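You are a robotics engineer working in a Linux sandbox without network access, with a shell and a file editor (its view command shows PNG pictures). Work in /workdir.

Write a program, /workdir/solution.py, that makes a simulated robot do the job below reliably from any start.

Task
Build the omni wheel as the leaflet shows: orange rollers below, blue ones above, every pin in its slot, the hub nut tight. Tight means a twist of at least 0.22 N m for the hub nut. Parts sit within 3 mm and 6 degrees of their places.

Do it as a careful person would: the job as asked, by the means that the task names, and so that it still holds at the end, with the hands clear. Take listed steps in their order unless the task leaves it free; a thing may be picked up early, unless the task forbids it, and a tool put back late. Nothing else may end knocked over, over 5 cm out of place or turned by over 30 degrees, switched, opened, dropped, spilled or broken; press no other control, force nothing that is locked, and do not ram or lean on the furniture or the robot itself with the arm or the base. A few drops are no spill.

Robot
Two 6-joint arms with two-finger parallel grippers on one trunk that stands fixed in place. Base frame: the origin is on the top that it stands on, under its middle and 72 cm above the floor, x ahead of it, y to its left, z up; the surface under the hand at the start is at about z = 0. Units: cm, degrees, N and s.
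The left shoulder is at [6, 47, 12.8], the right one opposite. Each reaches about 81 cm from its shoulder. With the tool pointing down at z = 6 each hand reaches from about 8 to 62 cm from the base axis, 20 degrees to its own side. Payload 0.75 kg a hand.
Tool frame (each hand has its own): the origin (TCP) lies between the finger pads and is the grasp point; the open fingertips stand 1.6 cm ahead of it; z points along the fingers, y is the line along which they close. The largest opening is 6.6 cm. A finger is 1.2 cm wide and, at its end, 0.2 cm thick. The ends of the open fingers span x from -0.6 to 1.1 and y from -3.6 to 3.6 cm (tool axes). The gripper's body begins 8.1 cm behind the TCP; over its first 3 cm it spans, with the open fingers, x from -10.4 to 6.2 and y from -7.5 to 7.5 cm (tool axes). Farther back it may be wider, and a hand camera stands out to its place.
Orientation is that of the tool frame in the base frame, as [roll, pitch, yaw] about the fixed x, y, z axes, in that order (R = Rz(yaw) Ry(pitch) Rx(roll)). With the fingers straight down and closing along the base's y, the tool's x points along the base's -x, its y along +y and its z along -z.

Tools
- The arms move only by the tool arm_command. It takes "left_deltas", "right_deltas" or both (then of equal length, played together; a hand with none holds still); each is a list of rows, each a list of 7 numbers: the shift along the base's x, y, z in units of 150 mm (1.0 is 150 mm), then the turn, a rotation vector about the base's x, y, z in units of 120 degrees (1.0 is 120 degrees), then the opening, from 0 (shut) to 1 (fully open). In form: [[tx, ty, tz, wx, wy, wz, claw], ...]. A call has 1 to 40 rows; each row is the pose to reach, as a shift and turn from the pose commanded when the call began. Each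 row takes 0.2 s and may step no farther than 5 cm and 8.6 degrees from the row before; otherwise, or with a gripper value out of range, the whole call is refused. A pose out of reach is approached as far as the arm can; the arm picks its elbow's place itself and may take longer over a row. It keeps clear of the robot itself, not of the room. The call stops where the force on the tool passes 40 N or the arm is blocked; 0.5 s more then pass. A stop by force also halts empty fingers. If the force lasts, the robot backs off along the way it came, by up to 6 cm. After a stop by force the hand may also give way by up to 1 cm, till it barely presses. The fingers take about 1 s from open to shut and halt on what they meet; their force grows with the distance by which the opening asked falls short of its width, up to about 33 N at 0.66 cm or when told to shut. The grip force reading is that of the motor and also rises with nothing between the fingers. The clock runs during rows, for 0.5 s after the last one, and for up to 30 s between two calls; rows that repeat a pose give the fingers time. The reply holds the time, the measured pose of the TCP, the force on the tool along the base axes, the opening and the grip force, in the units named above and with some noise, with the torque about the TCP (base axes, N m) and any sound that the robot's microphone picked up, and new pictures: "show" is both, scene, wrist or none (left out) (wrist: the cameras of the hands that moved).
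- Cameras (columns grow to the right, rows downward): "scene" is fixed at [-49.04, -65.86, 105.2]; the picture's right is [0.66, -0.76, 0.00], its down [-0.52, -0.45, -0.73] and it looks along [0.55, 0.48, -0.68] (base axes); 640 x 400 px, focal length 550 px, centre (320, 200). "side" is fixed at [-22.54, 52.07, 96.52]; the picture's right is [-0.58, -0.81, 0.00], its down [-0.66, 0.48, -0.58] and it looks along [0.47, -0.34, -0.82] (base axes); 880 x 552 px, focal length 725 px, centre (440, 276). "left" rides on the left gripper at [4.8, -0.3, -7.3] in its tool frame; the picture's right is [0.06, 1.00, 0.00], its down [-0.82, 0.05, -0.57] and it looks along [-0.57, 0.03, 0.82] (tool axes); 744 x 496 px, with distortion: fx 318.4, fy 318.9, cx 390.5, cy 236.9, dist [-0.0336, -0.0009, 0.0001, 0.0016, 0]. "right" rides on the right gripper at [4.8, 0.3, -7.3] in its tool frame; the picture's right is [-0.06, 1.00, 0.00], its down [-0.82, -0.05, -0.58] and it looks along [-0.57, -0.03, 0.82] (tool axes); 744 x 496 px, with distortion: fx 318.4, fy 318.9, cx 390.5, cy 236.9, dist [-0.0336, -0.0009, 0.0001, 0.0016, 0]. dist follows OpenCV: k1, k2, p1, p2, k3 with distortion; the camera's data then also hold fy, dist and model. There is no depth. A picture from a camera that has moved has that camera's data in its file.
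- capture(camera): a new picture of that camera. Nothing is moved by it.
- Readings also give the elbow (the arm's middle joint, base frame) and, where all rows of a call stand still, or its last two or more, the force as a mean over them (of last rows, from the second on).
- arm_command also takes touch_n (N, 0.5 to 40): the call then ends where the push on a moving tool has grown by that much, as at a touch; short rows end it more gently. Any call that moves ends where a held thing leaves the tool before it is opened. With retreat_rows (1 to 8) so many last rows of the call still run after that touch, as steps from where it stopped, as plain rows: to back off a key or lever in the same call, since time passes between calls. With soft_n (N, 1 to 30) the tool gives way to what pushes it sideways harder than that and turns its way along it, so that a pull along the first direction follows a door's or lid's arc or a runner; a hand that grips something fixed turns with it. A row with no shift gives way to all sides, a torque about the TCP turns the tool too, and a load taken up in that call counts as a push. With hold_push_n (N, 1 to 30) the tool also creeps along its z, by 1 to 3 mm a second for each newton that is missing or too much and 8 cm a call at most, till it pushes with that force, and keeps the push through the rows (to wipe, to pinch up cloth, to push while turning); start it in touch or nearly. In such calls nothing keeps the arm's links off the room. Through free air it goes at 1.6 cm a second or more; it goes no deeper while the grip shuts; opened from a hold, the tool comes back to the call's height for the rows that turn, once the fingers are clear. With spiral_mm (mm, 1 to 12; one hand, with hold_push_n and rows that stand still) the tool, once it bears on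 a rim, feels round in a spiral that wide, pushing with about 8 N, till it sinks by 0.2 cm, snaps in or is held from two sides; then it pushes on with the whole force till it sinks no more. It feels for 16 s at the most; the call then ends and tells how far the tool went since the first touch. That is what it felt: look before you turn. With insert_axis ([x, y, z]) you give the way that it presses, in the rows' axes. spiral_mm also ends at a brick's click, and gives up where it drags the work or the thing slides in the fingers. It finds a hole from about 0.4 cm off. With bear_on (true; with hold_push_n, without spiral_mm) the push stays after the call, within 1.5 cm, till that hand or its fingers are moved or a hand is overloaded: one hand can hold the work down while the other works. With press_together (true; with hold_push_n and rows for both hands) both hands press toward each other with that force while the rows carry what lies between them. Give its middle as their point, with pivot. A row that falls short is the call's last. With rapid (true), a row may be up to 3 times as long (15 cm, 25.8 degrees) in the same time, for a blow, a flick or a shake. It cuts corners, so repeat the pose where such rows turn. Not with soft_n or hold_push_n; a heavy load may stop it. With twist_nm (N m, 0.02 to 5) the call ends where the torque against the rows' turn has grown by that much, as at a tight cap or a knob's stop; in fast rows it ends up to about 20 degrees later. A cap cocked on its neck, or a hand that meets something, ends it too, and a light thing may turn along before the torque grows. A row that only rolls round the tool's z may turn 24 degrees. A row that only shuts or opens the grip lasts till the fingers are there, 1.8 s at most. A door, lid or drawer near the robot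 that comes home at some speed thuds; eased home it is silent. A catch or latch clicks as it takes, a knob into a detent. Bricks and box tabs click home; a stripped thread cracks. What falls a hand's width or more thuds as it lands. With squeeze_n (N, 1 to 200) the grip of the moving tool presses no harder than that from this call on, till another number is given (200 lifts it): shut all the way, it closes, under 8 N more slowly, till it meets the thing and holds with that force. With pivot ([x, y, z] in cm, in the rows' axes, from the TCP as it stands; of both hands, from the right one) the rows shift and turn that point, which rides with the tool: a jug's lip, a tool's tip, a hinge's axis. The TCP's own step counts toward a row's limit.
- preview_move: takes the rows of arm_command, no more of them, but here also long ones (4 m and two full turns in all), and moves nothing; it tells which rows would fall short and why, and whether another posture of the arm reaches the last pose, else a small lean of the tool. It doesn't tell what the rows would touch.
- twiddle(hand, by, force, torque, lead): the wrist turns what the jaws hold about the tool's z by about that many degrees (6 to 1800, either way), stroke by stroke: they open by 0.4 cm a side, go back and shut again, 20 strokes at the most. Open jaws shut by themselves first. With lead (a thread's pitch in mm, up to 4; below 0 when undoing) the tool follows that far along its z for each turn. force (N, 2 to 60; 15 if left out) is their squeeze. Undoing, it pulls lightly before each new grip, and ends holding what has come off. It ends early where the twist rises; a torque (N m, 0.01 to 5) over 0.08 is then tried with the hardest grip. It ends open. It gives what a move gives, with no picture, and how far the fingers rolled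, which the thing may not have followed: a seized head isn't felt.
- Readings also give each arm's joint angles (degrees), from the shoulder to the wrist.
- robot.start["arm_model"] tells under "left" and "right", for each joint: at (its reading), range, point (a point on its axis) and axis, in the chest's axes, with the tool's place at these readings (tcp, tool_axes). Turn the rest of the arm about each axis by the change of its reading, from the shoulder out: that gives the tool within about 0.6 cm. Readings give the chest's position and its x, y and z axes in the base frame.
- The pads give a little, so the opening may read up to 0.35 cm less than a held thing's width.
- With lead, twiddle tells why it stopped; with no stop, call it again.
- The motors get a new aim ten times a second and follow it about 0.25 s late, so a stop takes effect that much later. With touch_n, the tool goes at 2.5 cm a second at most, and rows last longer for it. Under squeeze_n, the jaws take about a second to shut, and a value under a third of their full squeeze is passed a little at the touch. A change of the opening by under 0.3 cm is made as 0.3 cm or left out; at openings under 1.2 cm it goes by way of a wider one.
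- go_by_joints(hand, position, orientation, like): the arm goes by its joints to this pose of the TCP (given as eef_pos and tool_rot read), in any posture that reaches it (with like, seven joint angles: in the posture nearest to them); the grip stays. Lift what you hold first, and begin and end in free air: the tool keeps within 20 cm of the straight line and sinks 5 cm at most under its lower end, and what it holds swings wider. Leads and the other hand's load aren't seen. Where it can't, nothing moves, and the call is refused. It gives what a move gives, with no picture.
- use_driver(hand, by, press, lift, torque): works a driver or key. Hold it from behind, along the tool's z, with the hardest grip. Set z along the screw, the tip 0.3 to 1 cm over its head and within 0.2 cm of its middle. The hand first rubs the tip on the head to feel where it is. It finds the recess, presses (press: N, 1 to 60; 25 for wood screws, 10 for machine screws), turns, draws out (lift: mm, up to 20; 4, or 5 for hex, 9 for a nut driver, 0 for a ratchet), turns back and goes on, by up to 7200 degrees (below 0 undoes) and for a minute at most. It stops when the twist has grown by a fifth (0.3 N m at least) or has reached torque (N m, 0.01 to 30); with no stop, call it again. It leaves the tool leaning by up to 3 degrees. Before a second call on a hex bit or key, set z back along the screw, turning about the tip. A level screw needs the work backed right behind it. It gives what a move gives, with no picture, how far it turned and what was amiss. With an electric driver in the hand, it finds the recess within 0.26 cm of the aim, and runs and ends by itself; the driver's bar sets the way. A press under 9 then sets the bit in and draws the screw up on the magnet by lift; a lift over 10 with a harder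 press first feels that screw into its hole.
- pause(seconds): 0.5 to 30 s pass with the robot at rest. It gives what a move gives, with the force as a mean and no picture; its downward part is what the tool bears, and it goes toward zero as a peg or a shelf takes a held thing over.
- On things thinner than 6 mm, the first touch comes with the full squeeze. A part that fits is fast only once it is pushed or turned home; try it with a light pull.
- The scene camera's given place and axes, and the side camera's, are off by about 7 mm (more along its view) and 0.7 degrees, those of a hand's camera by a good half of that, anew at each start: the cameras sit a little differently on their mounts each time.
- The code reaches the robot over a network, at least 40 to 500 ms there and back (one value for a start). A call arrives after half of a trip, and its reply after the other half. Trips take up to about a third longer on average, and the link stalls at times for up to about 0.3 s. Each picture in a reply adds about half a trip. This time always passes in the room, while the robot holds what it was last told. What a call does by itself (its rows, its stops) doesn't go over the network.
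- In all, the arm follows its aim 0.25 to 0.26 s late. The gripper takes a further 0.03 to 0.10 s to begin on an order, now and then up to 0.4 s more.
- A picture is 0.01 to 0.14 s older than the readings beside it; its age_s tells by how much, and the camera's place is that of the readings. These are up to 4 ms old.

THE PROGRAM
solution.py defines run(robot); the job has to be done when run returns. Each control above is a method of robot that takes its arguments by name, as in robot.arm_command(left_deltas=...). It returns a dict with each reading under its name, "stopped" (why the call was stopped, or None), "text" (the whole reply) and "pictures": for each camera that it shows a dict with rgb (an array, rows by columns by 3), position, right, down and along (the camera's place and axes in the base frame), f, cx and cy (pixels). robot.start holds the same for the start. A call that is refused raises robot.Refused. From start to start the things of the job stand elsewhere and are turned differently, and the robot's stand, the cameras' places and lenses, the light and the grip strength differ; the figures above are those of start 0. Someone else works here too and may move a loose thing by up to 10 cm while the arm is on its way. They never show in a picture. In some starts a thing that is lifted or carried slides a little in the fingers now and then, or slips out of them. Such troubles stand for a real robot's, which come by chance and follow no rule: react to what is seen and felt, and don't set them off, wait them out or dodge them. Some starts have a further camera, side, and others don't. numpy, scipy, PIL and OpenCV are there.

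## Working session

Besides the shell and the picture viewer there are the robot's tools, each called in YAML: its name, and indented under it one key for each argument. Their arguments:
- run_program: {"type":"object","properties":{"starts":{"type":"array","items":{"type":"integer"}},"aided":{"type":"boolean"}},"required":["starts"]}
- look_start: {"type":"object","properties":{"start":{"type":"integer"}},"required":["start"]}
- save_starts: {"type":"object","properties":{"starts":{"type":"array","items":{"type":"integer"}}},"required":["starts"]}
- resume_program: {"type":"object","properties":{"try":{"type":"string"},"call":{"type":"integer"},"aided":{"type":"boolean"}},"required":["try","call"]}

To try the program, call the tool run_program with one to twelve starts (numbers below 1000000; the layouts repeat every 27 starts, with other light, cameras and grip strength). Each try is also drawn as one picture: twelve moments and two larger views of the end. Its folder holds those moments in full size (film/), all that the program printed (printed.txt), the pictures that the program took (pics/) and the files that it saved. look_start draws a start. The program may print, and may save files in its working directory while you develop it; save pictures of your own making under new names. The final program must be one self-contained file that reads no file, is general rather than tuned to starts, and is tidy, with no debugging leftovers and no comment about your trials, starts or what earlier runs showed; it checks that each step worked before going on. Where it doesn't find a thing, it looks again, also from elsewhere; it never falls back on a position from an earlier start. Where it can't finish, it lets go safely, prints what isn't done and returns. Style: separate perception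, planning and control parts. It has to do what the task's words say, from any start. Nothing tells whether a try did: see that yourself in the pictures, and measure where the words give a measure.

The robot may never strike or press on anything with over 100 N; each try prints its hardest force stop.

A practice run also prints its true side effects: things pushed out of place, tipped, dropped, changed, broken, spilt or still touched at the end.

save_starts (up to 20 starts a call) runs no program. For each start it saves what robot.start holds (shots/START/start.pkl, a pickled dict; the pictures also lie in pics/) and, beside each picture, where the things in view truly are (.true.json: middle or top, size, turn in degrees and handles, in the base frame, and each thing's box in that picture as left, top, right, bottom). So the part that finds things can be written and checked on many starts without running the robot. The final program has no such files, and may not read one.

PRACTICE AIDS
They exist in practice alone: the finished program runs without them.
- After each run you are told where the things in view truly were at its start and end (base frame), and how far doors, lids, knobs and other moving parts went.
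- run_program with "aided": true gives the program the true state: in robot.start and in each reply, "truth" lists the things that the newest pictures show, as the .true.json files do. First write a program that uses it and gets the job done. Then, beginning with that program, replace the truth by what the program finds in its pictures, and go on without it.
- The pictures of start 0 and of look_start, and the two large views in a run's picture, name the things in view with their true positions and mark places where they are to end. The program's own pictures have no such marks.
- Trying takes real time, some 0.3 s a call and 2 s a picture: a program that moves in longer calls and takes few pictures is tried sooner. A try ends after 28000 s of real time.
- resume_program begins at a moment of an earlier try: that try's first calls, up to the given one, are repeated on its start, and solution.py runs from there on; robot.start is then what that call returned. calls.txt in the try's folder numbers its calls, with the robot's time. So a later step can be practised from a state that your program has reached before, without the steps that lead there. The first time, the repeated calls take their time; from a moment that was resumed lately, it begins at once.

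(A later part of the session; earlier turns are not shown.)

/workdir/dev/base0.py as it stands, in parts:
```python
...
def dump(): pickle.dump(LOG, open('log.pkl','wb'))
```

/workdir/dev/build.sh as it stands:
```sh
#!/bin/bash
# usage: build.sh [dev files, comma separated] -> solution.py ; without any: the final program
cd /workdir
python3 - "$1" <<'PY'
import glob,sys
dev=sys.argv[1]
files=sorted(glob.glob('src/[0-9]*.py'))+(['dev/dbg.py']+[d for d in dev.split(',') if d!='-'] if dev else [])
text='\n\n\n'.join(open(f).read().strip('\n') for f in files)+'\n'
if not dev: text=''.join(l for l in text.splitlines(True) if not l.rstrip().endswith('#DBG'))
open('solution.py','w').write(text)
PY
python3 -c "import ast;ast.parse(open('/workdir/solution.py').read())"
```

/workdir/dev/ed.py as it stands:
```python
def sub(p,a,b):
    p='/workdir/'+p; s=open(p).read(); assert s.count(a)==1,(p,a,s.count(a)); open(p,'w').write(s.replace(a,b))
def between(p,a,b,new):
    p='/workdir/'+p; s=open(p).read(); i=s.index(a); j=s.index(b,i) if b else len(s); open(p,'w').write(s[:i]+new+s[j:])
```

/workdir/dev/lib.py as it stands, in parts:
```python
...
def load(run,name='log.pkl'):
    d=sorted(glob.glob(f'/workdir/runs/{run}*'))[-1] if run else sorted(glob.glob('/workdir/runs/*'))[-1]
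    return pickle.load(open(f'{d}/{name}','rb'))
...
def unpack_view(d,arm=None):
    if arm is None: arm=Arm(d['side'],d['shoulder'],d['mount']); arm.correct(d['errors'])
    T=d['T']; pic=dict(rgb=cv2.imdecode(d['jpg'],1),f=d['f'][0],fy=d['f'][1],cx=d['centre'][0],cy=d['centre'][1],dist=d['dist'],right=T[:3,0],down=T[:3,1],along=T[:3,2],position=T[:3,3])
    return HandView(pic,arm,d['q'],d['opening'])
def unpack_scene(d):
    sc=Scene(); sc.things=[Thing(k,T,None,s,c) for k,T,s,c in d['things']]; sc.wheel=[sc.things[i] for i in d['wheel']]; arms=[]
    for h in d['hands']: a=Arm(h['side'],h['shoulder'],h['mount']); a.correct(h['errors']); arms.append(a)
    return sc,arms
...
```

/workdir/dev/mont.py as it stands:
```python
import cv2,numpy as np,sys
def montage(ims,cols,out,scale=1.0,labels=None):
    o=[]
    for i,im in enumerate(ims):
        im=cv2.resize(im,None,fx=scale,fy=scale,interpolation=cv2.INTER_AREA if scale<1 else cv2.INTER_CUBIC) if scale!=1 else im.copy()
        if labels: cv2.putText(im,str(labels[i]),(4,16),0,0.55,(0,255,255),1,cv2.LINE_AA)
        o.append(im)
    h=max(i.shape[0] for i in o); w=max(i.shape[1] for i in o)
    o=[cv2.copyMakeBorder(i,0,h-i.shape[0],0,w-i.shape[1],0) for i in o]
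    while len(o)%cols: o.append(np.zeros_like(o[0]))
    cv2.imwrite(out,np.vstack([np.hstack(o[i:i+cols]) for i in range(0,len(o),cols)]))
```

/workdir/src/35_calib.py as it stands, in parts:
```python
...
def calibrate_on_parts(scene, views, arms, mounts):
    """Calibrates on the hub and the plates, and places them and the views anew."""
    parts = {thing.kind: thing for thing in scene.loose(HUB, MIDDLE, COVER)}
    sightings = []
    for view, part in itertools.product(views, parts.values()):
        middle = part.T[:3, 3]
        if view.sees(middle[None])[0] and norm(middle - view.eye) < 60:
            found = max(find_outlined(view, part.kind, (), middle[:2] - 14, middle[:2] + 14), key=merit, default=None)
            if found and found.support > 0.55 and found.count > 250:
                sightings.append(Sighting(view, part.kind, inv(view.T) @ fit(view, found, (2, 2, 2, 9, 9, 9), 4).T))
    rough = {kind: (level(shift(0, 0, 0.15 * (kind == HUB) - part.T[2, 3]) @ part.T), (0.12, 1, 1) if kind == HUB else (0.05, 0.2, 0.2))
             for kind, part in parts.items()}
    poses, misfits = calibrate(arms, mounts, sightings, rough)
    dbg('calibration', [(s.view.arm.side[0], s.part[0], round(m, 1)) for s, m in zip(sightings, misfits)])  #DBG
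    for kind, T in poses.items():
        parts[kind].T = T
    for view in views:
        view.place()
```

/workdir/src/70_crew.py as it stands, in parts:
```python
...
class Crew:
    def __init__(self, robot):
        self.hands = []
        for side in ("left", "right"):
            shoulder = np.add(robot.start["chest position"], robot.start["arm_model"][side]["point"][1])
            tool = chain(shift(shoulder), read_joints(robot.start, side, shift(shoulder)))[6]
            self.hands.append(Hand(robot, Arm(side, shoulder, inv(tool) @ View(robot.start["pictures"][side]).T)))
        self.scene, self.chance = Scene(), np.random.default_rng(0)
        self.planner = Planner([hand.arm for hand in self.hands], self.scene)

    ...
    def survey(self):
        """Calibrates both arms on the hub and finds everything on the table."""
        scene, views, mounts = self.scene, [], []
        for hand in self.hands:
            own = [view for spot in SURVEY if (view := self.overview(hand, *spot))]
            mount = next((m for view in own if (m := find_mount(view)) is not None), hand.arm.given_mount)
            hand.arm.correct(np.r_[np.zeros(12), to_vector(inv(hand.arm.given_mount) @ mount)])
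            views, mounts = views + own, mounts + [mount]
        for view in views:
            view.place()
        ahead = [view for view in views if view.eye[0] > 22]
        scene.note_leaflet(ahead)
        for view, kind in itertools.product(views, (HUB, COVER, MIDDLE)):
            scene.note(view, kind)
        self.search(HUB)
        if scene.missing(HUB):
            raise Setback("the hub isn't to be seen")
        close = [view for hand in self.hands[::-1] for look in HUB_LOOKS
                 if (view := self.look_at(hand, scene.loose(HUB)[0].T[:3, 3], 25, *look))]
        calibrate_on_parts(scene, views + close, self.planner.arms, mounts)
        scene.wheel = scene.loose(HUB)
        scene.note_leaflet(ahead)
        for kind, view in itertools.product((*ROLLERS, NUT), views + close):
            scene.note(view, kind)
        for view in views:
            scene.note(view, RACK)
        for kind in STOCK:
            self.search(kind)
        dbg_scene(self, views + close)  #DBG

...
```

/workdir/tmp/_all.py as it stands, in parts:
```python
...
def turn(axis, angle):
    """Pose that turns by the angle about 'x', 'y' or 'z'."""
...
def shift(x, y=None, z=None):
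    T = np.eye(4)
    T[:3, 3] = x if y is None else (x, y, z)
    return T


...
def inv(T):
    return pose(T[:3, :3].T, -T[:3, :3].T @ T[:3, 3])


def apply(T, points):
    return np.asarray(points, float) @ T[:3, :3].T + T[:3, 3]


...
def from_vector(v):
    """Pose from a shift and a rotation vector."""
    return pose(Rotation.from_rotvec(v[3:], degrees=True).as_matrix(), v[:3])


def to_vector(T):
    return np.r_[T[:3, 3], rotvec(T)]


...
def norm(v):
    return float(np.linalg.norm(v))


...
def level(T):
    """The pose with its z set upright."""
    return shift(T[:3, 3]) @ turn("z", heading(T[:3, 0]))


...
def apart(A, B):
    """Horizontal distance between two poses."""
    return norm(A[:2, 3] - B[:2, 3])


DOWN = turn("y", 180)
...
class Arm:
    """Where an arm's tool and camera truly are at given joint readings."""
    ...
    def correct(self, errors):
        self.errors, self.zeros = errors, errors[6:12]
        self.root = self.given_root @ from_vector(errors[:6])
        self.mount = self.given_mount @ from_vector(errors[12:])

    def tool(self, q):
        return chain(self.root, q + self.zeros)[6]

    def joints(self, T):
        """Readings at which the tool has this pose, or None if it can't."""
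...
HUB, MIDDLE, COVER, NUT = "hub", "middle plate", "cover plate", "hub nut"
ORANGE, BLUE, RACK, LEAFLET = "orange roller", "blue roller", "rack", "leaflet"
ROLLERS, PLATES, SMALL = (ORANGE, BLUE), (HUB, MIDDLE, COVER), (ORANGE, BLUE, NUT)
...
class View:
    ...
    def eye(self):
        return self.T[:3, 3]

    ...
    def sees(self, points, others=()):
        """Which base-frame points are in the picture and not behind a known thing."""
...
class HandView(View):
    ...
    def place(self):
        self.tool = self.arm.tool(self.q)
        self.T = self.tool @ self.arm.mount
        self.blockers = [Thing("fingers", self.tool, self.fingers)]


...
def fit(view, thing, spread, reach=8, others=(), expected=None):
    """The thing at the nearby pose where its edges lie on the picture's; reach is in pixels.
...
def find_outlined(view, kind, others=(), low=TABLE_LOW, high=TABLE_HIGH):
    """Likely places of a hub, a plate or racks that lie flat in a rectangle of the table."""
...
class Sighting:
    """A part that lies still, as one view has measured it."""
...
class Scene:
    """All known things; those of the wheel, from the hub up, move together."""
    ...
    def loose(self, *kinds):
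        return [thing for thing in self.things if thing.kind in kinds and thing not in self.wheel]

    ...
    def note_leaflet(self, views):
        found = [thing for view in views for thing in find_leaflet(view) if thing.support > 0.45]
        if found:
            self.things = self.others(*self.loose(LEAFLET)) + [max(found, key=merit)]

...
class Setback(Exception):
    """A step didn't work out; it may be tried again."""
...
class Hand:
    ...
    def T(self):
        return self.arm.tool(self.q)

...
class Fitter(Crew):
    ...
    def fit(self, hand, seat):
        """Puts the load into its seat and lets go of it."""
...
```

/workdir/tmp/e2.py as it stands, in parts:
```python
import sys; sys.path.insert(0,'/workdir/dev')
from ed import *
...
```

```bash
cd /workdir && cat > dev/t48.py <<'EOF'
from lib import *
import glob
rng=np.random.default_rng(1)
def get(run):
    L=load(run); s=[s for s in L['scenes'] if len(s['views'])>5][0]
    sc,arms=unpack_scene(s); A={a.side:a for a in arms}
    views=[unpack_view(v,A[v['side']]) for v in s['views']]
    parts={t.kind:t for t in sc.things if t.kind in PLATES}
    S=[]
    for view,part in itertools.product(views,parts.values()):
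        m=part.T[:3,3]
        if view.sees(m[None])[0] and norm(m-view.eye)<60:
            f=max(find_outlined(view,part.kind,(),m[:2]-14,m[:2]+14),key=merit,default=None)
            if f and f.support>0.55 and f.count>250: S.append((view.arm.side,view.q,part.kind,inv(view.T)@fit(view,f,(2,2,2,9,9,9),4).T,view.T.copy()))
    return s['hands'],S,{k:t.T for k,t in parts.items()}
pickle.dump([get(r) for r in ('023_start9','023_start13','023_start16','021_start2')],open('/workdir/tmp/sight.pkl','wb'))
EOF
cat > dev/t49.py <<'EOF'
from lib import *
from types import SimpleNamespace as NS
rng=np.random.default_rng(1)
for hands,S,P in pickle.load(open('/workdir/tmp/sight.pkl','rb')):
    hubs=[i for i,s in enumerate(S) if s[2]==HUB]
    ref=None
    for trial in range(7):
        arms=[Arm(h['side'],h['shoulder'],h['mount']) for h in hands]; A={a.side:a for a in arms}
        mounts=[a.given_mount@from_vector(h['errors'][12:]) for a,h in zip(arms,hands)]
        for a,h in zip(arms,hands): a.correct(np.r_[np.zeros(12),h['errors'][12:]])
        k=hubs[-rng.integers(1,9)] if trial else 99
        d=rng.uniform(3,10); M=shift(*apply(turn('z',rng.uniform(0,360)),(d,0,0)))@P[HUB]@turn('z',rng.choice([0,rng.uniform(-25,25)]))@inv(P[HUB])
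        sig=[Sighting(NS(arm=A[side],q=q),kind,inv(T)@M@T@C if kind==HUB and i>=k else C) for i,(side,q,kind,C,T) in enumerate(S)]
        rough={kind:(level(T),(0.12,1,1) if kind==HUB else (0.05,0.2,0.2)) for kind,T in P.items()}
        t=time.time()
        poses,mis=(calibrate_robust if 'calibrate_robust' in globals() else calibrate)(arms,mounts,sig,rough)
        tools=[a.tool(Arm(a.side,a.shoulder,np.eye(4)).joints(shift(32,0,3)@DOWN)) for a in arms]
        if ref is None: ref=tools
        print(len(hubs),sum(i>=k for i in hubs),f'd {d:.1f}',[to_vector(inv(r)@T) for r,T in zip(ref,tools)],'hub',apart(poses[HUB],(M if trial else np.eye(4))@P[HUB]).__round__(1),np.array([mis[i] for i in hubs]).round(0),f'{time.time()-t:.0f}s')
EOF
cd dev && python3 t48.py && python3 t49.py
```

```text
10 0 d 6.6 [array([0., 0., 0., 0., 0., 0.]), array([0., 0., 0., 0., 0., 0.])] hub 0.0 [0. 1. 1. 0. 0. 1. 1. 1. 0. 0.] 1s
10 8 d 5.2 [array([-0.25,  0.09, -0.01,  0.02,  0.03,  0.04]), array([-0.18, -0.07,  0.  , -0.01,  0.03,  0.01])] hub 0.2 [31. 22.  0.  1.  0.  1.  1.  1.  1.  0.] 1s
10 4 d 6.8 [array([ 0.65,  0.47, -0.02, -0.07, -0.19,  0.36]), array([-0.5 , -1.22,  0.09,  0.1 ,  0.07,  0.27])] hub 6.5 [ 15.   1.   1.   1.   1.   0. 107. 110. 105. 114.] 1s
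10 5 d 5.3 [array([-0.4 ,  0.65, -0.06,  0.04, -0.05, -0.54]), array([ 0.51, -0.06,  0.  , -0.01, -0.05, -0.54])] hub 5.3 [  9.   1.   1.   1.   0. 107.  85.  74.  94.  90.] 1s
10 4 d 3.9 [array([-1.21,  0.79,  0.03,  0.06,  0.19, -0.51]), array([ 0.75,  0.32, -0.11, -0.04, -0.11, -0.31])] hub 3.2 [ 13.   2.   1.   1.   1.   1. 112. 108. 112. 115.] 1s
10 3 d 8.3 [array([ 0.03, -0.03, -0.01, -0.03, -0.08, -0.02]), array([-0.03,  0.01, -0.01, -0.02, -0.01, -0.03])] hub 8.2 [  1.   1.   0.   0.   0.   1.   1. 173. 151. 171.] 1s
10 8 d 9.7 [array([-0.04,  0.05,  0.  ,  0.  , -0.  , -0.01]), array([-0.04,  0.03, -0.02, -0.  , -0.  , -0.02])] hub 0.1 [58. 39.  0.  1.  0.  1.  1.  1.  0.  0.] 1s
11 0 d 4.1 [array([0., 0., 0., 0., 0., 0.]), array([0., 0., 0., 0., 0., 0.])] hub 0.1 [1. 1. 1. 1. 1. 1. 0. 1. 1. 0. 1.] 1s
11 3 d 7.4 [array([-0.1 ,  0.06,  0.02,  0.08,  0.07,  0.09]), array([-0.09, -0.06,  0.01,  0.  , -0.01,  0.11])] hub 7.3 [  1.   1.   1.   1.   1.   1.   0.   1.  95.  83. 115.] 2s
11 7 d 3.3 [array([-1.99,  1.44,  0.03,  0.25,  0.42, -0.25]), array([-0.24, -0.2 , -0.16, -0.32, -0.05, -0.31])] hub 2.9 [ 9.  8. 10. 21. 50. 59. 58.  1.  3.  1.  1.] 2s
11 3 d 7.5 [array([ 0.35, -0.14, -0.07, -0.06, -0.08, -0.25]), array([ 0.13,  0.07,  0.02,  0.01,  0.05, -0.18])] hub 7.6 [  0.   1.   1.   1.   1.   1.   0.   5. 106.  85. 126.] 1s
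11 7 d 8.9 [array([-0.74,  0.4 , -0.06,  0.05,  0.2 , -0.21]), array([-0.  ,  0.26, -0.  , -0.14,  0.01, -0.25])] hub 8.8 [  2.   1.   1.   1. 127. 161. 154. 127. 115. 123. 144.] 1s
11 8 d 4.0 [array([ 0.11,  0.04,  0.01, -0.01,  0.04,  0.13]), array([ 0.22,  0.04,  0.03,  0.09, -0.04,  0.13])] hub 0.2 [34. 41. 43.  1.  1.  1.  1.  1.  1.  1.  1.] 1s
11 7 d 4.3 [array([ 1.03,  1.02, -0.01, -0.05,  0.1 ,  1.36]), array([-1.31, -2.17, -0.13,  0.05,  0.01,  1.61])] hub 1.8 [ 21.   7.   8.  18. 108. 106. 114.  96. 100.  91. 108.] 2s
11 0 d 3.6 [array([0., 0., 0., 0., 0., 0.]), array([0., 0., 0., 0., 0., 0.])] hub 0.1 [1. 3. 1. 1. 1. 1. 1. 0. 1. 0. 1.] 1s
11 8 d 6.3 [array([ 0.21, -0.01,  0.01, -0.06, -0.02,  0.25]), array([ 0.25, -0.04,  0.07,  0.16, -0.1 ,  0.4 ])] hub 0.1 [ 36.  38.  41. 164. 157. 158. 175. 174. 189. 155. 188.] 2s
11 6 d 8.0 [array([ 1.27, -0.55, -0.04, -0.09, -0.09,  0.84]), array([-0.9 , -0.63,  0.07,  0.03,  0.05,  0.94])] hub 6.9 [ 11.   3.   1.   1.   1.  94. 139.  96.  99.  81. 115.] 1s
11 2 d 7.5 [array([ 0.07, -0.03,  0.03,  0.02,  0.  , -0.03]), array([ 0.02, -0.02,  0.01,  0.  ,  0.02, -0.05])] hub 7.5 [  1.   3.   1.   1.   1.   1.   1.   1.   1. 133. 158.] 1s
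11 2 d 6.4 [array([ 0.02, -0.01,  0.01,  0.01, -0.  , -0.03]), array([-0.  , -0.01,  0.  , -0.  ,  0.02,  0.02])] hub 6.3 [ 1.  3.  1.  1.  1.  1.  1.  0.  1. 58. 86.] 1s
11 5 d 3.2 [array([-0.94,  1.78,  0.02,  0.09,  0.09, -0.49]), array([ 0.43, -0.96, -0.06, -0.09, -0.04, -0.65])] hub 2.2 [ 15.   3.   1.   1.   1.   1. 158. 145. 144. 132. 155.] 1s
11 7 d 9.2 [array([-0.02,  0.18, -0.02, -0.01, -0.02, -0.24]), array([-0.19, -0.21, -0.02,  0.01,  0.02,  0.  ])] hub 5.9 [ 40.  41.  43. 116. 136.  99. 131.  96.  83.  87. 105.] 1s
9 0 d 4.5 [array([0., 0., 0., 0., 0., 0.]), array([0., 0., 0., 0., 0., 0.])] hub 0.0 [1. 1. 0. 0. 0. 1. 0. 1. 1.] 1s
9 7 d 4.2 [array([-0.59, -1.23,  0.  , -0.04, -0.13, -1.16]), array([ 0.89,  2.07,  0.21,  0.09,  0.02, -0.88])] hub 1.4 [11. 34. 57. 80. 74. 68. 63. 64. 68.] 1s
9 1 d 4.3 [array([ 0.  ,  0.  ,  0.01, -0.01, -0.03, -0.02]), array([ 0.01, -0.  , -0.  , -0.  , -0.01, -0.01])] hub 4.2 [  1.   1.   0.   0.   0.   1.   0.   1. 198.] 1s
9 6 d 5.9 [array([ 2.71, -2.87,  0.32, -0.33, -0.03,  2.66]), array([-1.95,  0.51, -0.02, -0.06, -0.09,  2.71])] hub 4.1 [  1.   1.   1.  95. 104.   1.   1.   1.   1.] 1s
9 7 d 8.1 [array([ 0.01,  0.03, -0.  , -0.  ,  0.01,  0.04]), array([ 0.03,  0.02, -0.02, -0.01, -0.02,  0.06])] hub 0.1 [ 44. 142.   0.   0.   0.   1.   0.   1.   1.] 1s
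9 8 d 7.4 [array([ 0.08,  0.04,  0.01, -0.03,  0.02,  0.1 ]), array([ 0.11,  0.05, -0.01,  0.03, -0.04,  0.12])] hub 0.1 [48.  1.  1.  0.  0.  1.  0.  1.  0.] 1s
9 8 d 4.4 [array([ 0.06,  0.02,  0.01, -0.02,  0.01,  0.07]), array([ 0.08,  0.02,  0.01,  0.03, -0.02,  0.08])] hub 0.1 [55.  1.  1.  1.  0.  1.  0.  1.  0.] 1s
```

```bash
cd /workdir && cat > tmp/e3.py <<'EOF'
import sys; sys.path.insert(0,'/workdir/dev')
from ed import *
sub('src/35_calib.py','''    """Calibrates on the hub and the plates, and places them and the views anew."""''','''    """Calibrates on the hub and the plates, and places them and the views anew; False if the views disagree."""''')
sub('src/35_calib.py','''    for view in views:
        view.place()
''','''    for view in views:
        view.place()
    return max(misfits, default=math.inf) < 15
''')
sub('src/70_crew.py','''        ahead = [view for view in views if view.eye[0] > 22]
        scene.note_leaflet(ahead)
''','''        scene.things, ahead = scene.loose(LEAFLET), [view for view in views if view.eye[0] > 22]
        scene.note_leaflet(ahead)
''')
sub('src/70_crew.py','''        calibrate_on_parts(scene, views + close, self.planner.arms, mounts)
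''','''        self.surveys += 1
        if not calibrate_on_parts(scene, views + close, self.planner.arms, mounts) and self.surveys < 3:
            raise Setback("a part has moved between the looks at it")
''')
sub('src/70_crew.py','''        self.scene, self.chance = Scene(), np.random.default_rng(0)
''','''        self.scene, self.chance, self.surveys = Scene(), np.random.default_rng(0), 0
''')
EOF
python3 tmp/e3.py; grep -h -A7 "DROP hub nut" runs/02[23]_*/printed.txt | cut -c1-130; cat dev/x_drop.py
```

```text
[347 801] DROP hub nut call 1 row 5 of 20 at [ 40.47 -11.5   10.19]
[348 803] SETBACK the hub nut slipped out of the fingers
[351 808]   search hub nut right (48, 21)
[351 808] CARRY hub nut [ 48.62 -17.06   0.09] right lean 0 cost 15.31 [20.  -6.   0.1] None
[353 813]    #175 refit hub nu sup 0.69 n 169 moved [ 0.15  0.02 -0.15  0.04 -0.04  0.06]
[355 818]   at grip [ 0.1  -0.05 -0.11 -0.26 -0.14  0.06] tilt 0.06
[356 820]   gripped 3.84 33.2
[358 821]    #176 load hub nu sup 0.61 n 160 moved [ 0.06 -0.01 -0.07  0.13  0.35 -0.  ]
--
[370 853] DROP hub nut call 1 row 8 of 15 at [31.41  5.77 14.46]
[371 854] SETBACK the hub nut slipped out of the fingers
[372 856]   go left 1 True [33.32 10.23 19.65] miss [-0.04  0.22  0.69] None
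[374 857]    #178 wheel cover  sup 0.79 n 504 moved [-0.01  0.01  0.01  0.26  0.2  -0.04]
[374 857] CARRY hub nut [27.17 -0.01 -0.16] left lean 0 cost 7.35 seat [33.48  9.83  6.38]
[376 862]    #179 refit hub nu sup 0.65 n 166 moved [ 0.06  0.15  0.28  0.31  0.32 -0.01]
[378 866]   at grip [ 0.06  0.12 -0.03 -0.07  0.06  0.04] tilt 0.07
[379 868]   gripped 3.84 32.5
--
[402 961] DROP hub nut call 2 row 3 of 10 at [ 47.45 -32.39   4.11]
[403 962] SETBACK the hub nut slipped out of the fingers
[405 967]   go right 1 True [ 41.19 -37.14  33.95] miss [-0.24  0.05 -1.  ] None
[407 968]   search hub nut right (55, 38)
[407 968] CARRY hub nut [ 46.91 -32.38   0.09] right lean 0 cost 2.68 seat [31.07  0.11  6.44]
[409 971]    #179 refit hub nu sup 0.68 n 159 moved [ 0.04  0.07 -0.14  0.05  0.04  0.06]
[411 976]   at grip [ 0.09  0.06  0.   -0.03 -0.1  -0.05] tilt 0.07
[412 977]   gripped 3.84 20.7
[414 981] DROP hub nut call 1 row 1 of 23 at [ 43.05 -33.31   8.76]
[415 982] SETBACK the hub nut slipped out of the fingers
[418 987]   search hub nut right (38, 28)
[418 987] CARRY hub nut [ 46.85 -32.2    0.09] right lean 0 cost 5.72 seat [31.07  0.11  6.44]
[420 991]    #180 refit hub nu sup 0.69 n 167 moved [ 0.04  0.02 -0.13  0.05  0.01  0.04]
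[423 997]   at grip [-0.05  0.05 -0.09  0.04 -0.19 -0.15] tilt 0.06
[424 999]   gripped 3.84 20.8
[427 1006]    #181 load hub nu sup 0.52 n 160 moved [-0.03 -0.01 -0.   -0.2   2.    0.02]
--
[415 897] DROP hub nut call 2 row 3 of 4 at [ 30.73 -12.12  10.95]
[416 898] SETBACK the hub nut slipped out of the fingers
[419 902]    #168 wheel cover  sup 0.61 n 519 moved [ 0.05  0.05 -0.01 -0.15 -0.06 -0.05]
[421 905]    #169 refit hub nu sup 0.58 n 136 moved [ 0.13  0.19  0.24  4.44 -2.97  0.  ]
[421 905]    #170 wheel cover  sup 0.71 n 341 moved [-0.04 -0.07 -0.02 -0.06  0.13  0.1 ]
[421 905]    #171 refit hub nu sup 0.59 n 137 moved [ 0.05  0.04  0.05  1.33 -2.15 -0.  ]
[421 905]   RESULT True [ 0.14 -0.18  0.96 -3.93 -8.2   0.  ]
[423 907]    #172 wheel cover  sup 0.74 n 348 moved [ 0.01 -0.01  0.01  0.09  0.18 -0.08]
--
[407 929] DROP hub nut call 2 row 3 of 4 at [ 33.12 -10.55  10.69]
[408 931] SETBACK the hub nut slipped out of the fingers
[411 935]    #181 wheel cover  sup 0.58 n 524 moved [-0.01  0.02 -0.03 -0.23 -0.24  0.05]
[413 939]    #182 refit hub nu sup 0.58 n 136 moved [ 0.08  0.18  0.2   4.98 -4.08 -0.02]
[413 939]    #183 wheel cover  sup 0.65 n 375 moved [ 0.03 -0.02  0.    0.05  0.25  0.03]
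[413 939]    #184 refit hub nu sup 0.61 n 136 moved [ 0.05  0.02  0.03  0.57 -1.97 -0.  ]
[413 939]   RESULT True [ 0.25 -0.23  0.88 -6.23 -9.09  0.  ]
[415 942]    #185 wheel cover  sup 0.68 n 375 moved [-0.    0.   -0.03  0.15 -0.19 -0.16]
--
[404 980] DROP hub nut call 1 row 1 of 20 at [ 47.53 -33.99   9.76]
[405 981] SETBACK the hub nut slipped out of the fingers
[407 986]   go right 1 True [ 42.23 -38.7   35.8 ] miss [0.44 0.27 0.9 ] None
[409 987]   search hub nut right (55, 38)
[409 987] CARRY hub nut [ 47.95 -33.64   0.09] right lean 0 cost 5.88 seat [39.19 -2.78  6.41]
[411 991]    #170 refit hub nu sup 0.73 n 169 moved [ 0.06 -0.01 -0.1  -0.    0.05 -0.  ]
[414 998]   at grip [ 0.19  0.   -0.22  0.08 -0.11  0.01] tilt 0.03
[415 999]   gripped 3.89 24.8
--
[419 1008] DROP hub nut call 2 row 1 of 4 at [38.87 -3.5  11.12]
[420 1010] SETBACK the hub nut slipped out of the fingers
[422 1014]   go right 1 True [36.36 -3.01 20.38] miss [0.08 0.04 0.8 ] None
[424 1016]    #173 wheel cover  sup 0.55 n 566 moved [-0.03  0.04 -0.02 -0.15 -0.33  0.02]
[426 1020]    #174 wheel cover  sup 0.63 n 654 moved [ 0.01 -0.01  0.1  -0.01 -0.17  0.04]
[428 1025]    #175 wheel cover  sup 0.63 n 568 moved [-0.05  0.03  0.01  0.53  0.12 -0.03]
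[430 1029]    #176 refit hub nu sup 0.68 n 171 moved [ 0.09 -0.16  0.27 -2.13 -1.76 -0.  ]
[430 1029]    #177 wheel cover  sup 0.67 n 364 moved [ 0.05 -0.02 -0.11 -0.26  0.23  0.07]
--
[350 842] DROP hub nut call 2 row 1 of 4 at [31.22 -2.83 10.89]
[351 844] SETBACK the hub nut slipped out of the fingers
[353 848]   go right 1 True [31.24 -3.11 18.15] miss [-0.16 -0.07 -0.83] None
[355 849]    #154 wheel cover  sup 0.70 n 529 moved [ 0.03  0.05 -0.03  0.05  0.27  0.07]
[357 851]    #155 refit hub nu sup 0.63 n 138 moved [ 0.08 -0.15  0.19 -3.59 -2.97 -0.  ]
[357 851]    #156 wheel cover  sup 0.85 n 350 moved [-0.03 -0.   -0.03  0.16 -0.11 -0.04]
[357 851]    #157 refit hub nu sup 0.65 n 136 moved [ 0.03 -0.03  0.02 -1.23 -1.25  0.  ]
[357 851]   RESULT True [ 0.2   0.24  0.9   9.23 -6.41  0.  ]
DROP=dict(rng=None,plan=None,n=0,hand=None,done={})
_take=Crew.take
def take(self,hand,part,hold):
    if DROP['rng'] is None: DROP['rng']=np.random.default_rng(int(abs(part.T[0,3])*1000))
    r=DROP['rng']; n=DROP['done'].get(part.kind,0)
    go=r.random()<(0.35 if part.kind in ROLLERS else 0.8) and n<(3 if part.kind in ROLLERS else 2)
    w=[.1,.55,.25,.1] if part.kind in ROLLERS+(NUT,) else [.1,.3,.35,.25]
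    DROP.update(plan=r.choice(4,p=w) if go else None,n=0,hand=hand)
    return _take(self,hand,part,hold)
Crew.take=take
_ga=Spy.__getattr__
def ga(self,name):
    f=_ga(self,name)
    if name!='arm_command': return f
    def g(**k):
        h=DROP['hand']
        if h is None or not h.load or DROP['plan'] is None or f'{h.side}_deltas' not in k: return f(**k)
        DROP['n']+=1
        if DROP['n']-1!=DROP['plan']: return f(**k)
        rows=k[f'{h.side}_deltas']; r=int(DROP['rng'].integers(1,len(rows)+1)); rows=[list(x) for x in rows[:r+2]]
        for x in rows[r-1:]: x[6]=min(1.0,(h.opening+1.2)/6.6)
        rows+=[rows[-1]]*2
        DROP['plan']=None; DROP['done'][h.load.kind]=DROP['done'].get(h.load.kind,0)+1
        rep=f(**{f'{h.side}_deltas':rows})
        dbg('DROP',h.load.kind,'call',DROP['n']-1,'row',r,'of',len(k[f'{h.side}_deltas']),'at',np.array(rep[f'{h.side}_eef_pos']))
        rep=dict(f(**{f'{h.side}_deltas':[[0,0,0,0,0,0,0]]})); rep['stopped']='test'
        return rep
    return g
Spy.__getattr__=ga
```

```bash
cd /workdir && dev/build.sh - && grep -c DROP solution.py
```

```text
0
```

run_program:
  starts: [17,20,22,25,26,41,40,50,51,38]

```text
start 17: the program ran to its end; ended at 917 s after 396 calls; force stops 0; side effects: none; picture: runs/024_start17/film.png
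truly, at the start (base frame, cm): wheel hub middle [31.9, -10.0, 4.0], turned -99.0 degrees; middle plate middle [24.0, 29.2, 2.2], turned -66.0 degrees; cover plate middle [36.5, -51.4, 1.1], turned 35.0 degrees; roller middle [44.8, 30.3, 1.1], turned 40.0 degrees; roller middle [9.6, 8.3, 1.1], turned 15.0 degrees; roller middle [46.7, -9.5, 1.1], turned 131.0 degrees; roller middle [47.8, -2.8, 1.1], turned 102.0 degrees; roller middle [14.4, -14.2, 1.1], turned 90.0 degrees; roller middle [43.0, 15.9, 1.5], turned 170.0 degrees; roller middle [37.9, -21.3, 1.1], turned 172.0 degrees; roller middle [10.9, -22.0, 1.1], turned 26.0 degrees; roller middle [11.5, -29.2, 1.1], turned -17.0 degrees; roller middle [18.1, -3.8, 1.1], turned 58.0 degrees; roller middle [46.0, -21.5, 1.1], turned 131.0 degrees; roller middle [18.0, -21.6, 1.1], turned 0.0 degrees; hub nut middle [46.8, -34.2, 0.8], turned -62.0 degrees
truly, at the end (base frame, cm): wheel hub middle [31.9, -10.0, 4.0], turned -101.0 degrees; middle plate middle [31.9, -10.0, 3.9], turned -161.0 degrees; cover plate middle [31.9, -10.0, 5.3], turned 19.0 degrees; roller middle [32.9, -5.0, 1.5], turned -11.0 degrees; roller middle [27.0, -11.7, 1.5], turned -71.0 degrees; roller middle [28.0, -6.7, 1.5], turned 49.0 degrees; roller middle [30.8, -15.1, 1.5], turned 169.0 degrees; roller middle [35.7, -13.4, 1.5], turned 49.0 degrees; roller middle [36.7, -8.4, 1.5], turned -71.0 degrees; roller middle [35.2, -6.1, 4.0], turned 138.0 degrees; roller middle [26.8, -9.0, 4.0], turned 79.0 degrees; roller middle [36.9, -11.0, 4.0], turned -102.0 degrees; roller middle [30.2, -5.2, 4.0], turned 19.0 degrees; roller middle [28.5, -13.8, 4.0], turned 139.0 degrees; roller middle [33.5, -14.9, 4.0], turned 19.0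 degrees; hub nut middle [31.9, -10.0, 7.2], turned -71.0 degrees
==============================================================================================================================================================================================================================================================================================================================================================================================================================================================================================================================================================================================================================================================================================================================================================================================================================================================================================================================================================================================================================================================================================================================================================================================================================================================================================================================================================================================================================================================================================================================================================================================================================================================================================================================================================================================================================================================================================================================================================================================================================================================================================================================================================================================================================================================================================================================================================================================================================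=====================================================================================================================================================================

start 20: the program ran to its end; ended at 763 s after 372 calls; force stops 0; side effects: none; picture: runs/024_start20/film.png
truly, at the start (base frame, cm): wheel hub middle [27.5, 10.6, 4.0], turned 90.0 degrees; middle plate middle [29.4, 52.1, 2.2], turned 78.0 degrees; cover plate middle [19.6, -29.5, 1.1], turned 115.0 degrees; roller middle [47.4, 48.0, 1.1], turned -67.0 degrees; roller middle [12.3, 34.2, 1.1], turned -84.0 degrees; roller middle [37.6, 20.4, 1.4], turned -106.0 degrees; roller middle [33.1, 41.2, 1.1], turned -26.0 degrees; roller middle [45.9, 33.2, 1.1], turned 37.0 degrees; roller middle [11.8, 26.3, 1.1], turned 152.0 degrees; roller middle [47.1, -5.8, 1.1], turned 62.0 degrees; roller middle [11.4, 10.1, 1.1], turned -19.0 degrees; roller middle [11.2, 4.2, 1.1], turned -87.0 degrees; roller middle [45.8, -12.7, 1.1], turned 52.0 degrees; roller middle [38.7, -35.1, 1.1], turned 75.0 degrees; roller middle [44.9, 7.9, 1.1], turned -51.0 degrees; hub nut middle [56.0, -17.8, 0.8], turned -134.0 degrees
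truly, at the end (base frame, cm): wheel hub middle [27.5, 10.6, 4.0], turned 82.0 degrees; middle plate middle [27.5, 10.6, 3.9], turned 81.0 degrees; cover plate middle [27.4, 10.7, 5.3], turned -159.0 degrees; roller middle [23.4, 13.8, 1.5], turned -128.0 degrees; roller middle [28.2, 15.7, 1.5], turned -7.0 degrees; roller middle [31.6, 7.4, 1.5], turned -127.0 degrees; roller middle [22.7, 8.7, 1.5], turned -67.0 degrees; roller middle [32.3, 12.6, 1.5], turned 112.0 degrees; roller middle [26.8, 5.5, 1.5], turned 172.0 degrees; roller middle [22.3, 11.4, 4.0], turned 82.0 degrees; roller middle [30.6, 14.7, 4.0], turned -38.0 degrees; roller middle [25.5, 15.4, 4.0], turned -158.0 degrees; roller middle [29.3, 5.8, 4.0], turned 22.0 degrees; roller middle [24.2, 6.7, 4.0], turned 141.0 degrees; roller middle [32.5, 9.9, 4.0], turned -98.0 degrees; hub nut middle [27.5, 10.6, 7.2], turned 3.0 degrees
=======================================================================================================================================================================================================================================================================================================================================================================================================================================================================================================================================================================================================================================================================================================================================================================================================================================================================================================================================================================================================================================================================================================================================================================================================================================================================================================================================================================================================================================================================================================================================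============================================================================================================================================================================================================================================================================================================================================================================================================================================================================================================================================================================================================================================================================================================================================================================================================================================================================================================================================================================================================================================================

start 22: the program ran to its end; ended at 915 s after 401 calls; force stops 0; side effects: none; picture: runs/024_start22/film.png
truly, at the start (base frame, cm): wheel hub middle [33.6, 6.8, 4.0], turned 104.0 degrees; middle plate middle [25.7, 51.6, 2.2], turned 42.0 degrees; cover plate middle [20.9, -32.7, 1.1], turned 92.0 degrees; roller middle [43.4, 24.5, 1.1], turned -101.0 degrees; roller middle [26.5, 19.9, 1.3], turned 101.0 degrees; roller middle [45.9, 40.8, 1.1], turned -16.0 degrees; roller middle [6.7, 23.6, 1.1], turned 53.0 degrees; roller middle [44.8, 14.0, 1.1], turned 83.0 degrees; roller middle [14.5, 2.9, 1.1], turned -129.0 degrees; roller middle [14.0, 15.9, 1.1], turned -172.0 degrees; roller middle [14.0, -5.2, 1.1], turned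 -117.0 degrees; roller middle [51.1, -34.1, 1.1], turned -115.0 degrees; roller middle [36.6, -13.9, 1.5], turned -2.0 degrees; roller middle [46.7, 6.9, 1.1], turned -154.0 degrees; roller middle [29.5, -21.1, 1.1], turned -3.0 degrees; hub nut middle [54.8, -21.7, 0.8], turned -20.0 degrees
truly, at the end (base frame, cm): wheel hub middle [33.7, 6.7, 4.0], turned 93.0 degrees; middle plate middle [33.6, 6.7, 3.9], turned 33.0 degrees; cover plate middle [33.7, 6.7, 5.3], turned -27.0 degrees; roller middle [38.0, 9.5, 1.5], turned -57.0 degrees; roller middle [29.0, 9.0, 1.5], turned 63.0 degrees; roller middle [29.4, 3.8, 1.5], turned -57.0 degrees; roller middle [38.3, 4.3, 1.5], turned 63.0 degrees; roller middle [33.3, 11.9, 1.5], turned 3.0 degrees; roller middle [34.0, 1.5, 1.5], turned -177.0 degrees; roller middle [38.8, 7.0, 4.0], turned 93.0 degrees; roller middle [36.0, 11.3, 4.0], turned 153.0 degrees; roller middle [28.5, 6.4, 4.0], turned -87.0 degrees; roller middle [36.5, 2.3, 4.0], turned 33.0 degrees; roller middle [30.8, 11.0, 4.0], turned -147.0 degrees; roller middle [31.3, 2.1, 4.0], turned -27.0 degrees; hub nut middle [33.7, 6.7, 7.2], turned 29.0 degrees
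================================================================================================================================================================================================================================================================================================================================================================================================================================================================================================================================================================================================================================================================================================================================================================================================================================================================================================================================================================================================================================================================================================================================================================================================================================================================================================================================================================================================================================================================================================================================================================================================================================================================================================================================================================================================================================================================================================================================================================================================================================================================================================================================================================================================================================================================================================================================================================================================================================================================================================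===================================================================================================

start 25: the program ran to its end; ended at 730 s after 364 calls; force stops 0; side effects: none; picture: runs/024_start25/film.png
truly, at the start (base frame, cm): wheel hub middle [33.3, 10.2, 4.0], turned -88.0 degrees; middle plate middle [23.6, 56.0, 2.2], turned 144.0 degrees; cover plate middle [35.4, -38.1, 1.1], turned -133.0 degrees; roller middle [16.5, 14.1, 1.1], turned 138.0 degrees; roller middle [19.7, 28.8, 1.1], turned -174.0 degrees; roller middle [10.5, 31.4, 1.1], turned 53.0 degrees; roller middle [50.4, 42.2, 1.1], turned -129.0 degrees; roller middle [45.9, 33.3, 1.1], turned 123.0 degrees; roller middle [33.3, 37.9, 1.7], turned -87.0 degrees; roller middle [9.1, 13.4, 1.1], turned -15.0 degrees; roller middle [44.1, -0.4, 1.1], turned 6.0 degrees; roller middle [46.0, 24.9, 1.1], turned 88.0 degrees; roller middle [53.4, -24.8, 1.1], turned 164.0 degrees; roller middle [44.8, 12.1, 1.1], turned 139.0 degrees; roller middle [16.8, 4.6, 1.1], turned 55.0 degrees; hub nut middle [18.7, -9.5, 0.8], turned 16.0 degrees
truly, at the end (base frame, cm): wheel hub middle [32.9, 10.2, 4.0], turned -95.0 degrees; middle plate middle [32.9, 10.2, 3.9], turned 145.0 degrees; cover plate middle [32.9, 10.2, 5.3], turned 145.0 degrees; roller middle [32.5, 5.1, 1.5], turned 175.0 degrees; roller middle [28.7, 13.2, 1.5], turned -125.0 degrees; roller middle [37.5, 12.4, 1.5], turned 115.0 degrees; roller middle [33.3, 15.3, 1.5], turned 175.0 degrees; roller middle [37.1, 7.2, 1.5], turned 55.0 degrees; roller middle [28.3, 8.0, 1.5], turned -65.0 degrees; roller middle [35.8, 14.4, 4.0], turned -35.0 degrees; roller middle [35.1, 5.6, 4.0], turned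 25.0 degrees; roller middle [27.8, 10.7, 4.0], turned 85.0 degrees; roller middle [30.0, 6.0, 4.0], turned 145.0 degrees; roller middle [38.0, 9.8, 4.0], turned 86.0 degrees; roller middle [30.8, 14.8, 4.0], turned 25.0 degrees; hub nut middle [32.9, 10.2, 7.2], turned -2.0 degrees
====================================================================================================================================================================================================================================================================================================================================================================================================================================================================================================================================================================================================================================================================================================================================================================================================================================================================================================================================================================================================================================================================================================================================================================================================================================================================================================================================================================================================================================================================================================================================================================================================================================================================================================================================================================================================================================================================================================================================================================================================================================================================================================================================================================================================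===============================================================================================================================================================================================================================================================================================================================================================================================

start 26: the program ran to its end; ended at 858 s after 414 calls; force stops 0; side effects: none; picture: runs/024_start26/film.png
truly, at the start (base frame, cm): wheel hub middle [36.6, -0.8, 4.0], turned -102.0 degrees; middle plate middle [37.7, 40.3, 2.2], turned 174.0 degrees; cover plate middle [27.2, -37.3, 1.1], turned 5.0 degrees; roller middle [16.1, 35.3, 1.1], turned -156.0 degrees; roller middle [16.4, 0.3, 1.1], turned -43.0 degrees; roller middle [51.5, 27.6, 1.1], turned -111.0 degrees; roller middle [45.7, 10.8, 1.1], turned 174.0 degrees; roller middle [34.4, 27.1, 1.7], turned -78.0 degrees; roller middle [17.3, 15.3, 1.1], turned 109.0 degrees; roller middle [55.3, -36.1, 1.1], turned 30.0 degrees; roller middle [47.6, -13.9, 1.1], turned 71.0 degrees; roller middle [48.0, -26.8, 1.1], turned 72.0 degrees; roller middle [24.8, 2.3, 1.3], turned 16.0 degrees; roller middle [38.1, -31.1, 1.1], turned 175.0 degrees; roller middle [45.1, -47.0, 1.1], turned 124.0 degrees; hub nut middle [43.4, -36.5, 0.8], turned -15.0 degrees
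truly, at the end (base frame, cm): wheel hub middle [36.6, -0.7, 4.0], turned -124.0 degrees; middle plate middle [36.6, -0.7, 3.9], turned 176.0 degrees; cover plate middle [36.6, -0.7, 5.3], turned -4.0 degrees; roller middle [33.7, -5.0, 1.5], turned -34.0 degrees; roller middle [38.8, -5.3, 1.5], turned 26.0 degrees; roller middle [31.5, -0.3, 1.5], turned -94.0 degrees; roller middle [41.7, -1.1, 1.5], turned 86.0 degrees; roller middle [39.5, 3.5, 1.5], turned -34.0 degrees; roller middle [34.4, 3.9, 1.5], turned 26.0 degrees; roller middle [40.9, -3.6, 4.0], turned 55.0 degrees; roller middle [36.9, 4.5, 4.0], turned -4.0 degrees; roller middle [32.4, 2.2, 4.0], turned 56.0 degrees; roller middle [41.2, 1.5, 4.0], turned -64.0 degrees; roller middle [32.0, -2.9, 4.0], turned 116.0 degrees; roller middle [36.2, -5.8, 4.0], turned 176.0 degrees; hub nut middle [36.6, -0.7, 7.2], turned -55.0 degrees
=========================================================================================================================================================================================================================================================================================================================================================================================================================================================================================================================================================================================================================================================================================================================================================================================================================================================================================================================================================================================================================================================================================================================================================================================================================================================================================================================================================================================================================================================================================================================================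==========================================================================================================================================================================================================================================================================================================================================================================================================================================================================================================================================================================================================================================================================================================================================================================================================================================================================================================================================================================================================================================================

start 41: the program ran to its end; ended at 1022 s after 424 calls; force stops 0; side effects: none; picture: runs/024_start41/film.png
truly, at the start (base frame, cm): wheel hub middle [31.9, -6.0, 4.0], turned 20.0 degrees; middle plate middle [25.9, 38.6, 2.2], turned 176.0 degrees; cover plate middle [28.5, -45.7, 1.1], turned 16.0 degrees; roller middle [47.0, 10.0, 1.1], turned 99.0 degrees; roller middle [33.9, 6.0, 1.4], turned -91.0 degrees; roller middle [6.7, 8.4, 1.1], turned -163.0 degrees; roller middle [43.6, -10.4, 1.1], turned 119.0 degrees; roller middle [15.6, -2.9, 1.1], turned -177.0 degrees; roller middle [49.8, 23.3, 1.1], turned 26.0 degrees; roller middle [39.3, -19.6, 1.5], turned -137.0 degrees; roller middle [46.8, -3.7, 1.1], turned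 90.0 degrees; roller middle [47.9, -30.8, 1.1], turned 9.0 degrees; roller middle [7.9, -14.8, 1.1], turned 117.0 degrees; roller middle [50.1, -49.0, 1.1], turned -48.0 degrees; roller middle [47.1, -21.5, 1.1], turned 4.0 degrees; hub nut middle [62.0, -38.2, 0.8], turned 103.0 degrees
truly, at the end (base frame, cm): wheel hub middle [31.7, -5.9, 4.0], turned -18.0 degrees; middle plate middle [31.7, -5.9, 3.9], turned 101.0 degrees; cover plate middle [31.7, -5.9, 5.3], turned -19.0 degrees; roller middle [26.7, -4.3, 1.5], turned 72.0 degrees; roller middle [30.6, -0.9, 1.5], turned -168.0 degrees; roller middle [27.8, -9.4, 1.5], turned 132.0 degrees; roller middle [36.6, -7.6, 1.5], turned 72.0 degrees; roller middle [32.8, -11.0, 1.5], turned -168.0 degrees; roller middle [35.5, -2.5, 1.5], turned -48.0 degrees; roller middle [36.8, -4.9, 4.0], turned -79.0 degrees; roller middle [28.2, -2.1, 4.0], turned 41.0 degrees; roller middle [33.3, -1.0, 4.0], turned -19.0 degrees; roller middle [30.1, -10.9, 4.0], turned -19.0 degrees; roller middle [35.2, -9.8, 4.0], turned -139.0 degrees; roller middle [26.6, -7.0, 4.0], turned -79.0 degrees; hub nut middle [31.7, -5.9, 7.2], turned 55.0 degrees
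================================================================================================================================================================================================================================================================================================================================================================================================================================================================================================================================================================================================================================================================================================================================================================================================================================================================================================================================================================================================================================================================================================================================================================================================================================================================================================================================================================================================================================================================================================================================================================================================================================================================================================================================================================================================================================================================================================================================================================================================================================================================================================================================================================================================================================================================================================================================================================================================================================================================================================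===================================================================================================

start 40: the program ran to its end; ended at 852 s after 379 calls; force stops 0; side effects: none; picture: runs/024_start40/film.png
truly, at the start (base frame, cm): wheel hub middle [31.1, -12.0, 4.0], turned -87.0 degrees; middle plate middle [15.5, 24.5, 2.2], turned -87.0 degrees; cover plate middle [25.1, -52.4, 1.1], turned 58.0 degrees; roller middle [46.7, 2.7, 1.1], turned -25.0 degrees; roller middle [12.4, -17.2, 1.1], turned -153.0 degrees; roller middle [49.7, 16.0, 1.1], turned -79.0 degrees; roller middle [15.7, -8.6, 1.1], turned -45.0 degrees; roller middle [11.0, 1.9, 1.1], turned 118.0 degrees; roller middle [42.7, -6.0, 1.2], turned -168.0 degrees; roller middle [37.9, -26.3, 1.5], turned 3.0 degrees; roller middle [19.6, -24.7, 1.1], turned 169.0 degrees; roller middle [8.6, -24.4, 1.1], turned -112.0 degrees; roller middle [46.3, -36.4, 1.1], turned -64.0 degrees; roller middle [39.5, -55.4, 1.1], turned 102.0 degrees; roller middle [26.2, -34.1, 1.8], turned 116.0 degrees; hub nut middle [46.4, -15.7, 0.8], turned -40.0 degrees
truly, at the end (base frame, cm): wheel hub middle [31.0, -11.9, 4.0], turned -99.0 degrees; middle plate middle [31.1, -11.9, 3.9], turned 21.0 degrees; cover plate middle [31.1, -11.9, 5.3], turned 21.0 degrees; roller middle [26.9, -8.7, 1.5], turned -129.0 degrees; roller middle [30.3, -17.0, 1.5], turned 171.0 degrees; roller middle [31.8, -6.7, 1.5], turned -9.0 degrees; roller middle [26.2, -13.8, 1.5], turned -69.0 degrees; roller middle [35.8, -9.9, 1.5], turned 111.0 degrees; roller middle [35.1, -15.1, 1.5], turned -129.0 degrees; roller middle [27.8, -15.9, 4.0], turned -39.0 degrees; roller middle [32.9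, -16.7, 4.0], turned -159.0 degrees; roller middle [36.2, -12.6, 4.0], turned -99.0 degrees; roller middle [25.9, -11.1, 4.0], turned -99.0 degrees; roller middle [29.1, -7.0, 4.0], turned 21.0 degrees; roller middle [34.3, -7.8, 4.0], turned 141.0 degrees; hub nut middle [31.0, -11.9, 7.2], turned -69.0 degrees
=====================================================================================================================================================================================================================================================================================================================================================================================================================================================================================================================================================================================================================================================================================================================================================================================================================================================================================================================================================================================================================================================================================================================================================================================================================================================================================================================================================================================================================================================================================================================================================================================================================================================================================================================================================================================================================================================================================================================================================================================================================================================================================================================================================================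==============================================================================================================================================================================================================================================================================================================================================================================================================================

start 50: the program ran to its end; ended at 887 s after 381 calls; force stops 0; side effects: none; picture: runs/024_start50/film.png
truly, at the start (base frame, cm): wheel hub middle [30.1, 1.4, 4.0], turned -92.0 degrees; middle plate middle [24.4, 39.9, 2.2], turned 63.0 degrees; cover plate middle [33.4, -44.6, 1.1], turned -98.0 degrees; roller middle [47.4, -1.2, 1.1], turned -34.0 degrees; roller middle [14.7, 15.7, 1.1], turned 144.0 degrees; roller middle [45.7, -6.5, 1.1], turned 174.0 degrees; roller middle [43.2, 6.2, 1.1], turned -58.0 degrees; roller middle [44.7, 17.3, 1.1], turned 88.0 degrees; roller middle [45.6, 26.4, 1.1], turned -79.0 degrees; roller middle [13.6, -2.6, 1.1], turned 138.0 degrees; roller middle [45.3, -26.8, 1.1], turned -166.0 degrees; roller middle [10.9, -18.5, 1.1], turned 6.0 degrees; roller middle [32.2, -8.8, 1.3], turned 154.0 degrees; roller middle [18.3, -20.2, 1.1], turned -67.0 degrees; hub nut middle [57.5, -24.4, 0.8], turned 110.0 degrees; roller rest middle [31.9, 15.5, 1.0], turned -90.0 degrees
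truly, at the end (base frame, cm): wheel hub middle [30.0, 1.9, 4.0], turned -96.0 degrees; middle plate middle [30.0, 1.9, 3.9], turned 84.0 degrees; cover plate middle [30.0, 1.9, 5.3], turned -96.0 degrees; roller middle [29.5, -3.2, 1.5], turned -6.0 degrees; roller middle [30.6, 7.0, 1.5], turned 174.0 degrees; roller middle [34.1, -1.1, 1.5], turned 54.0 degrees; roller middle [25.3, -0.2, 1.5], turned -66.0 degrees; roller middle [25.9, 4.9, 1.5], turned 54.0 degrees; roller middle [34.7, 4.0, 1.5], turned -67.0 degrees; roller middle [33.1, 6.0, 4.0], turned 144.0 degrees; roller middle [35.1, 1.4, 4.0], turned 84.0 degrees; roller middle [27.0, -2.2, 4.0], turned 144.0 degrees; roller middle [24.9, 2.4, 4.0], turned 84.0 degrees; roller middle [27.9, 6.7, 4.0], turned -156.0 degrees; roller middle [32.1, -2.7, 4.0], turned -156.0 degrees; hub nut middle [30.0, 1.9, 7.2], turned -123.0 degrees
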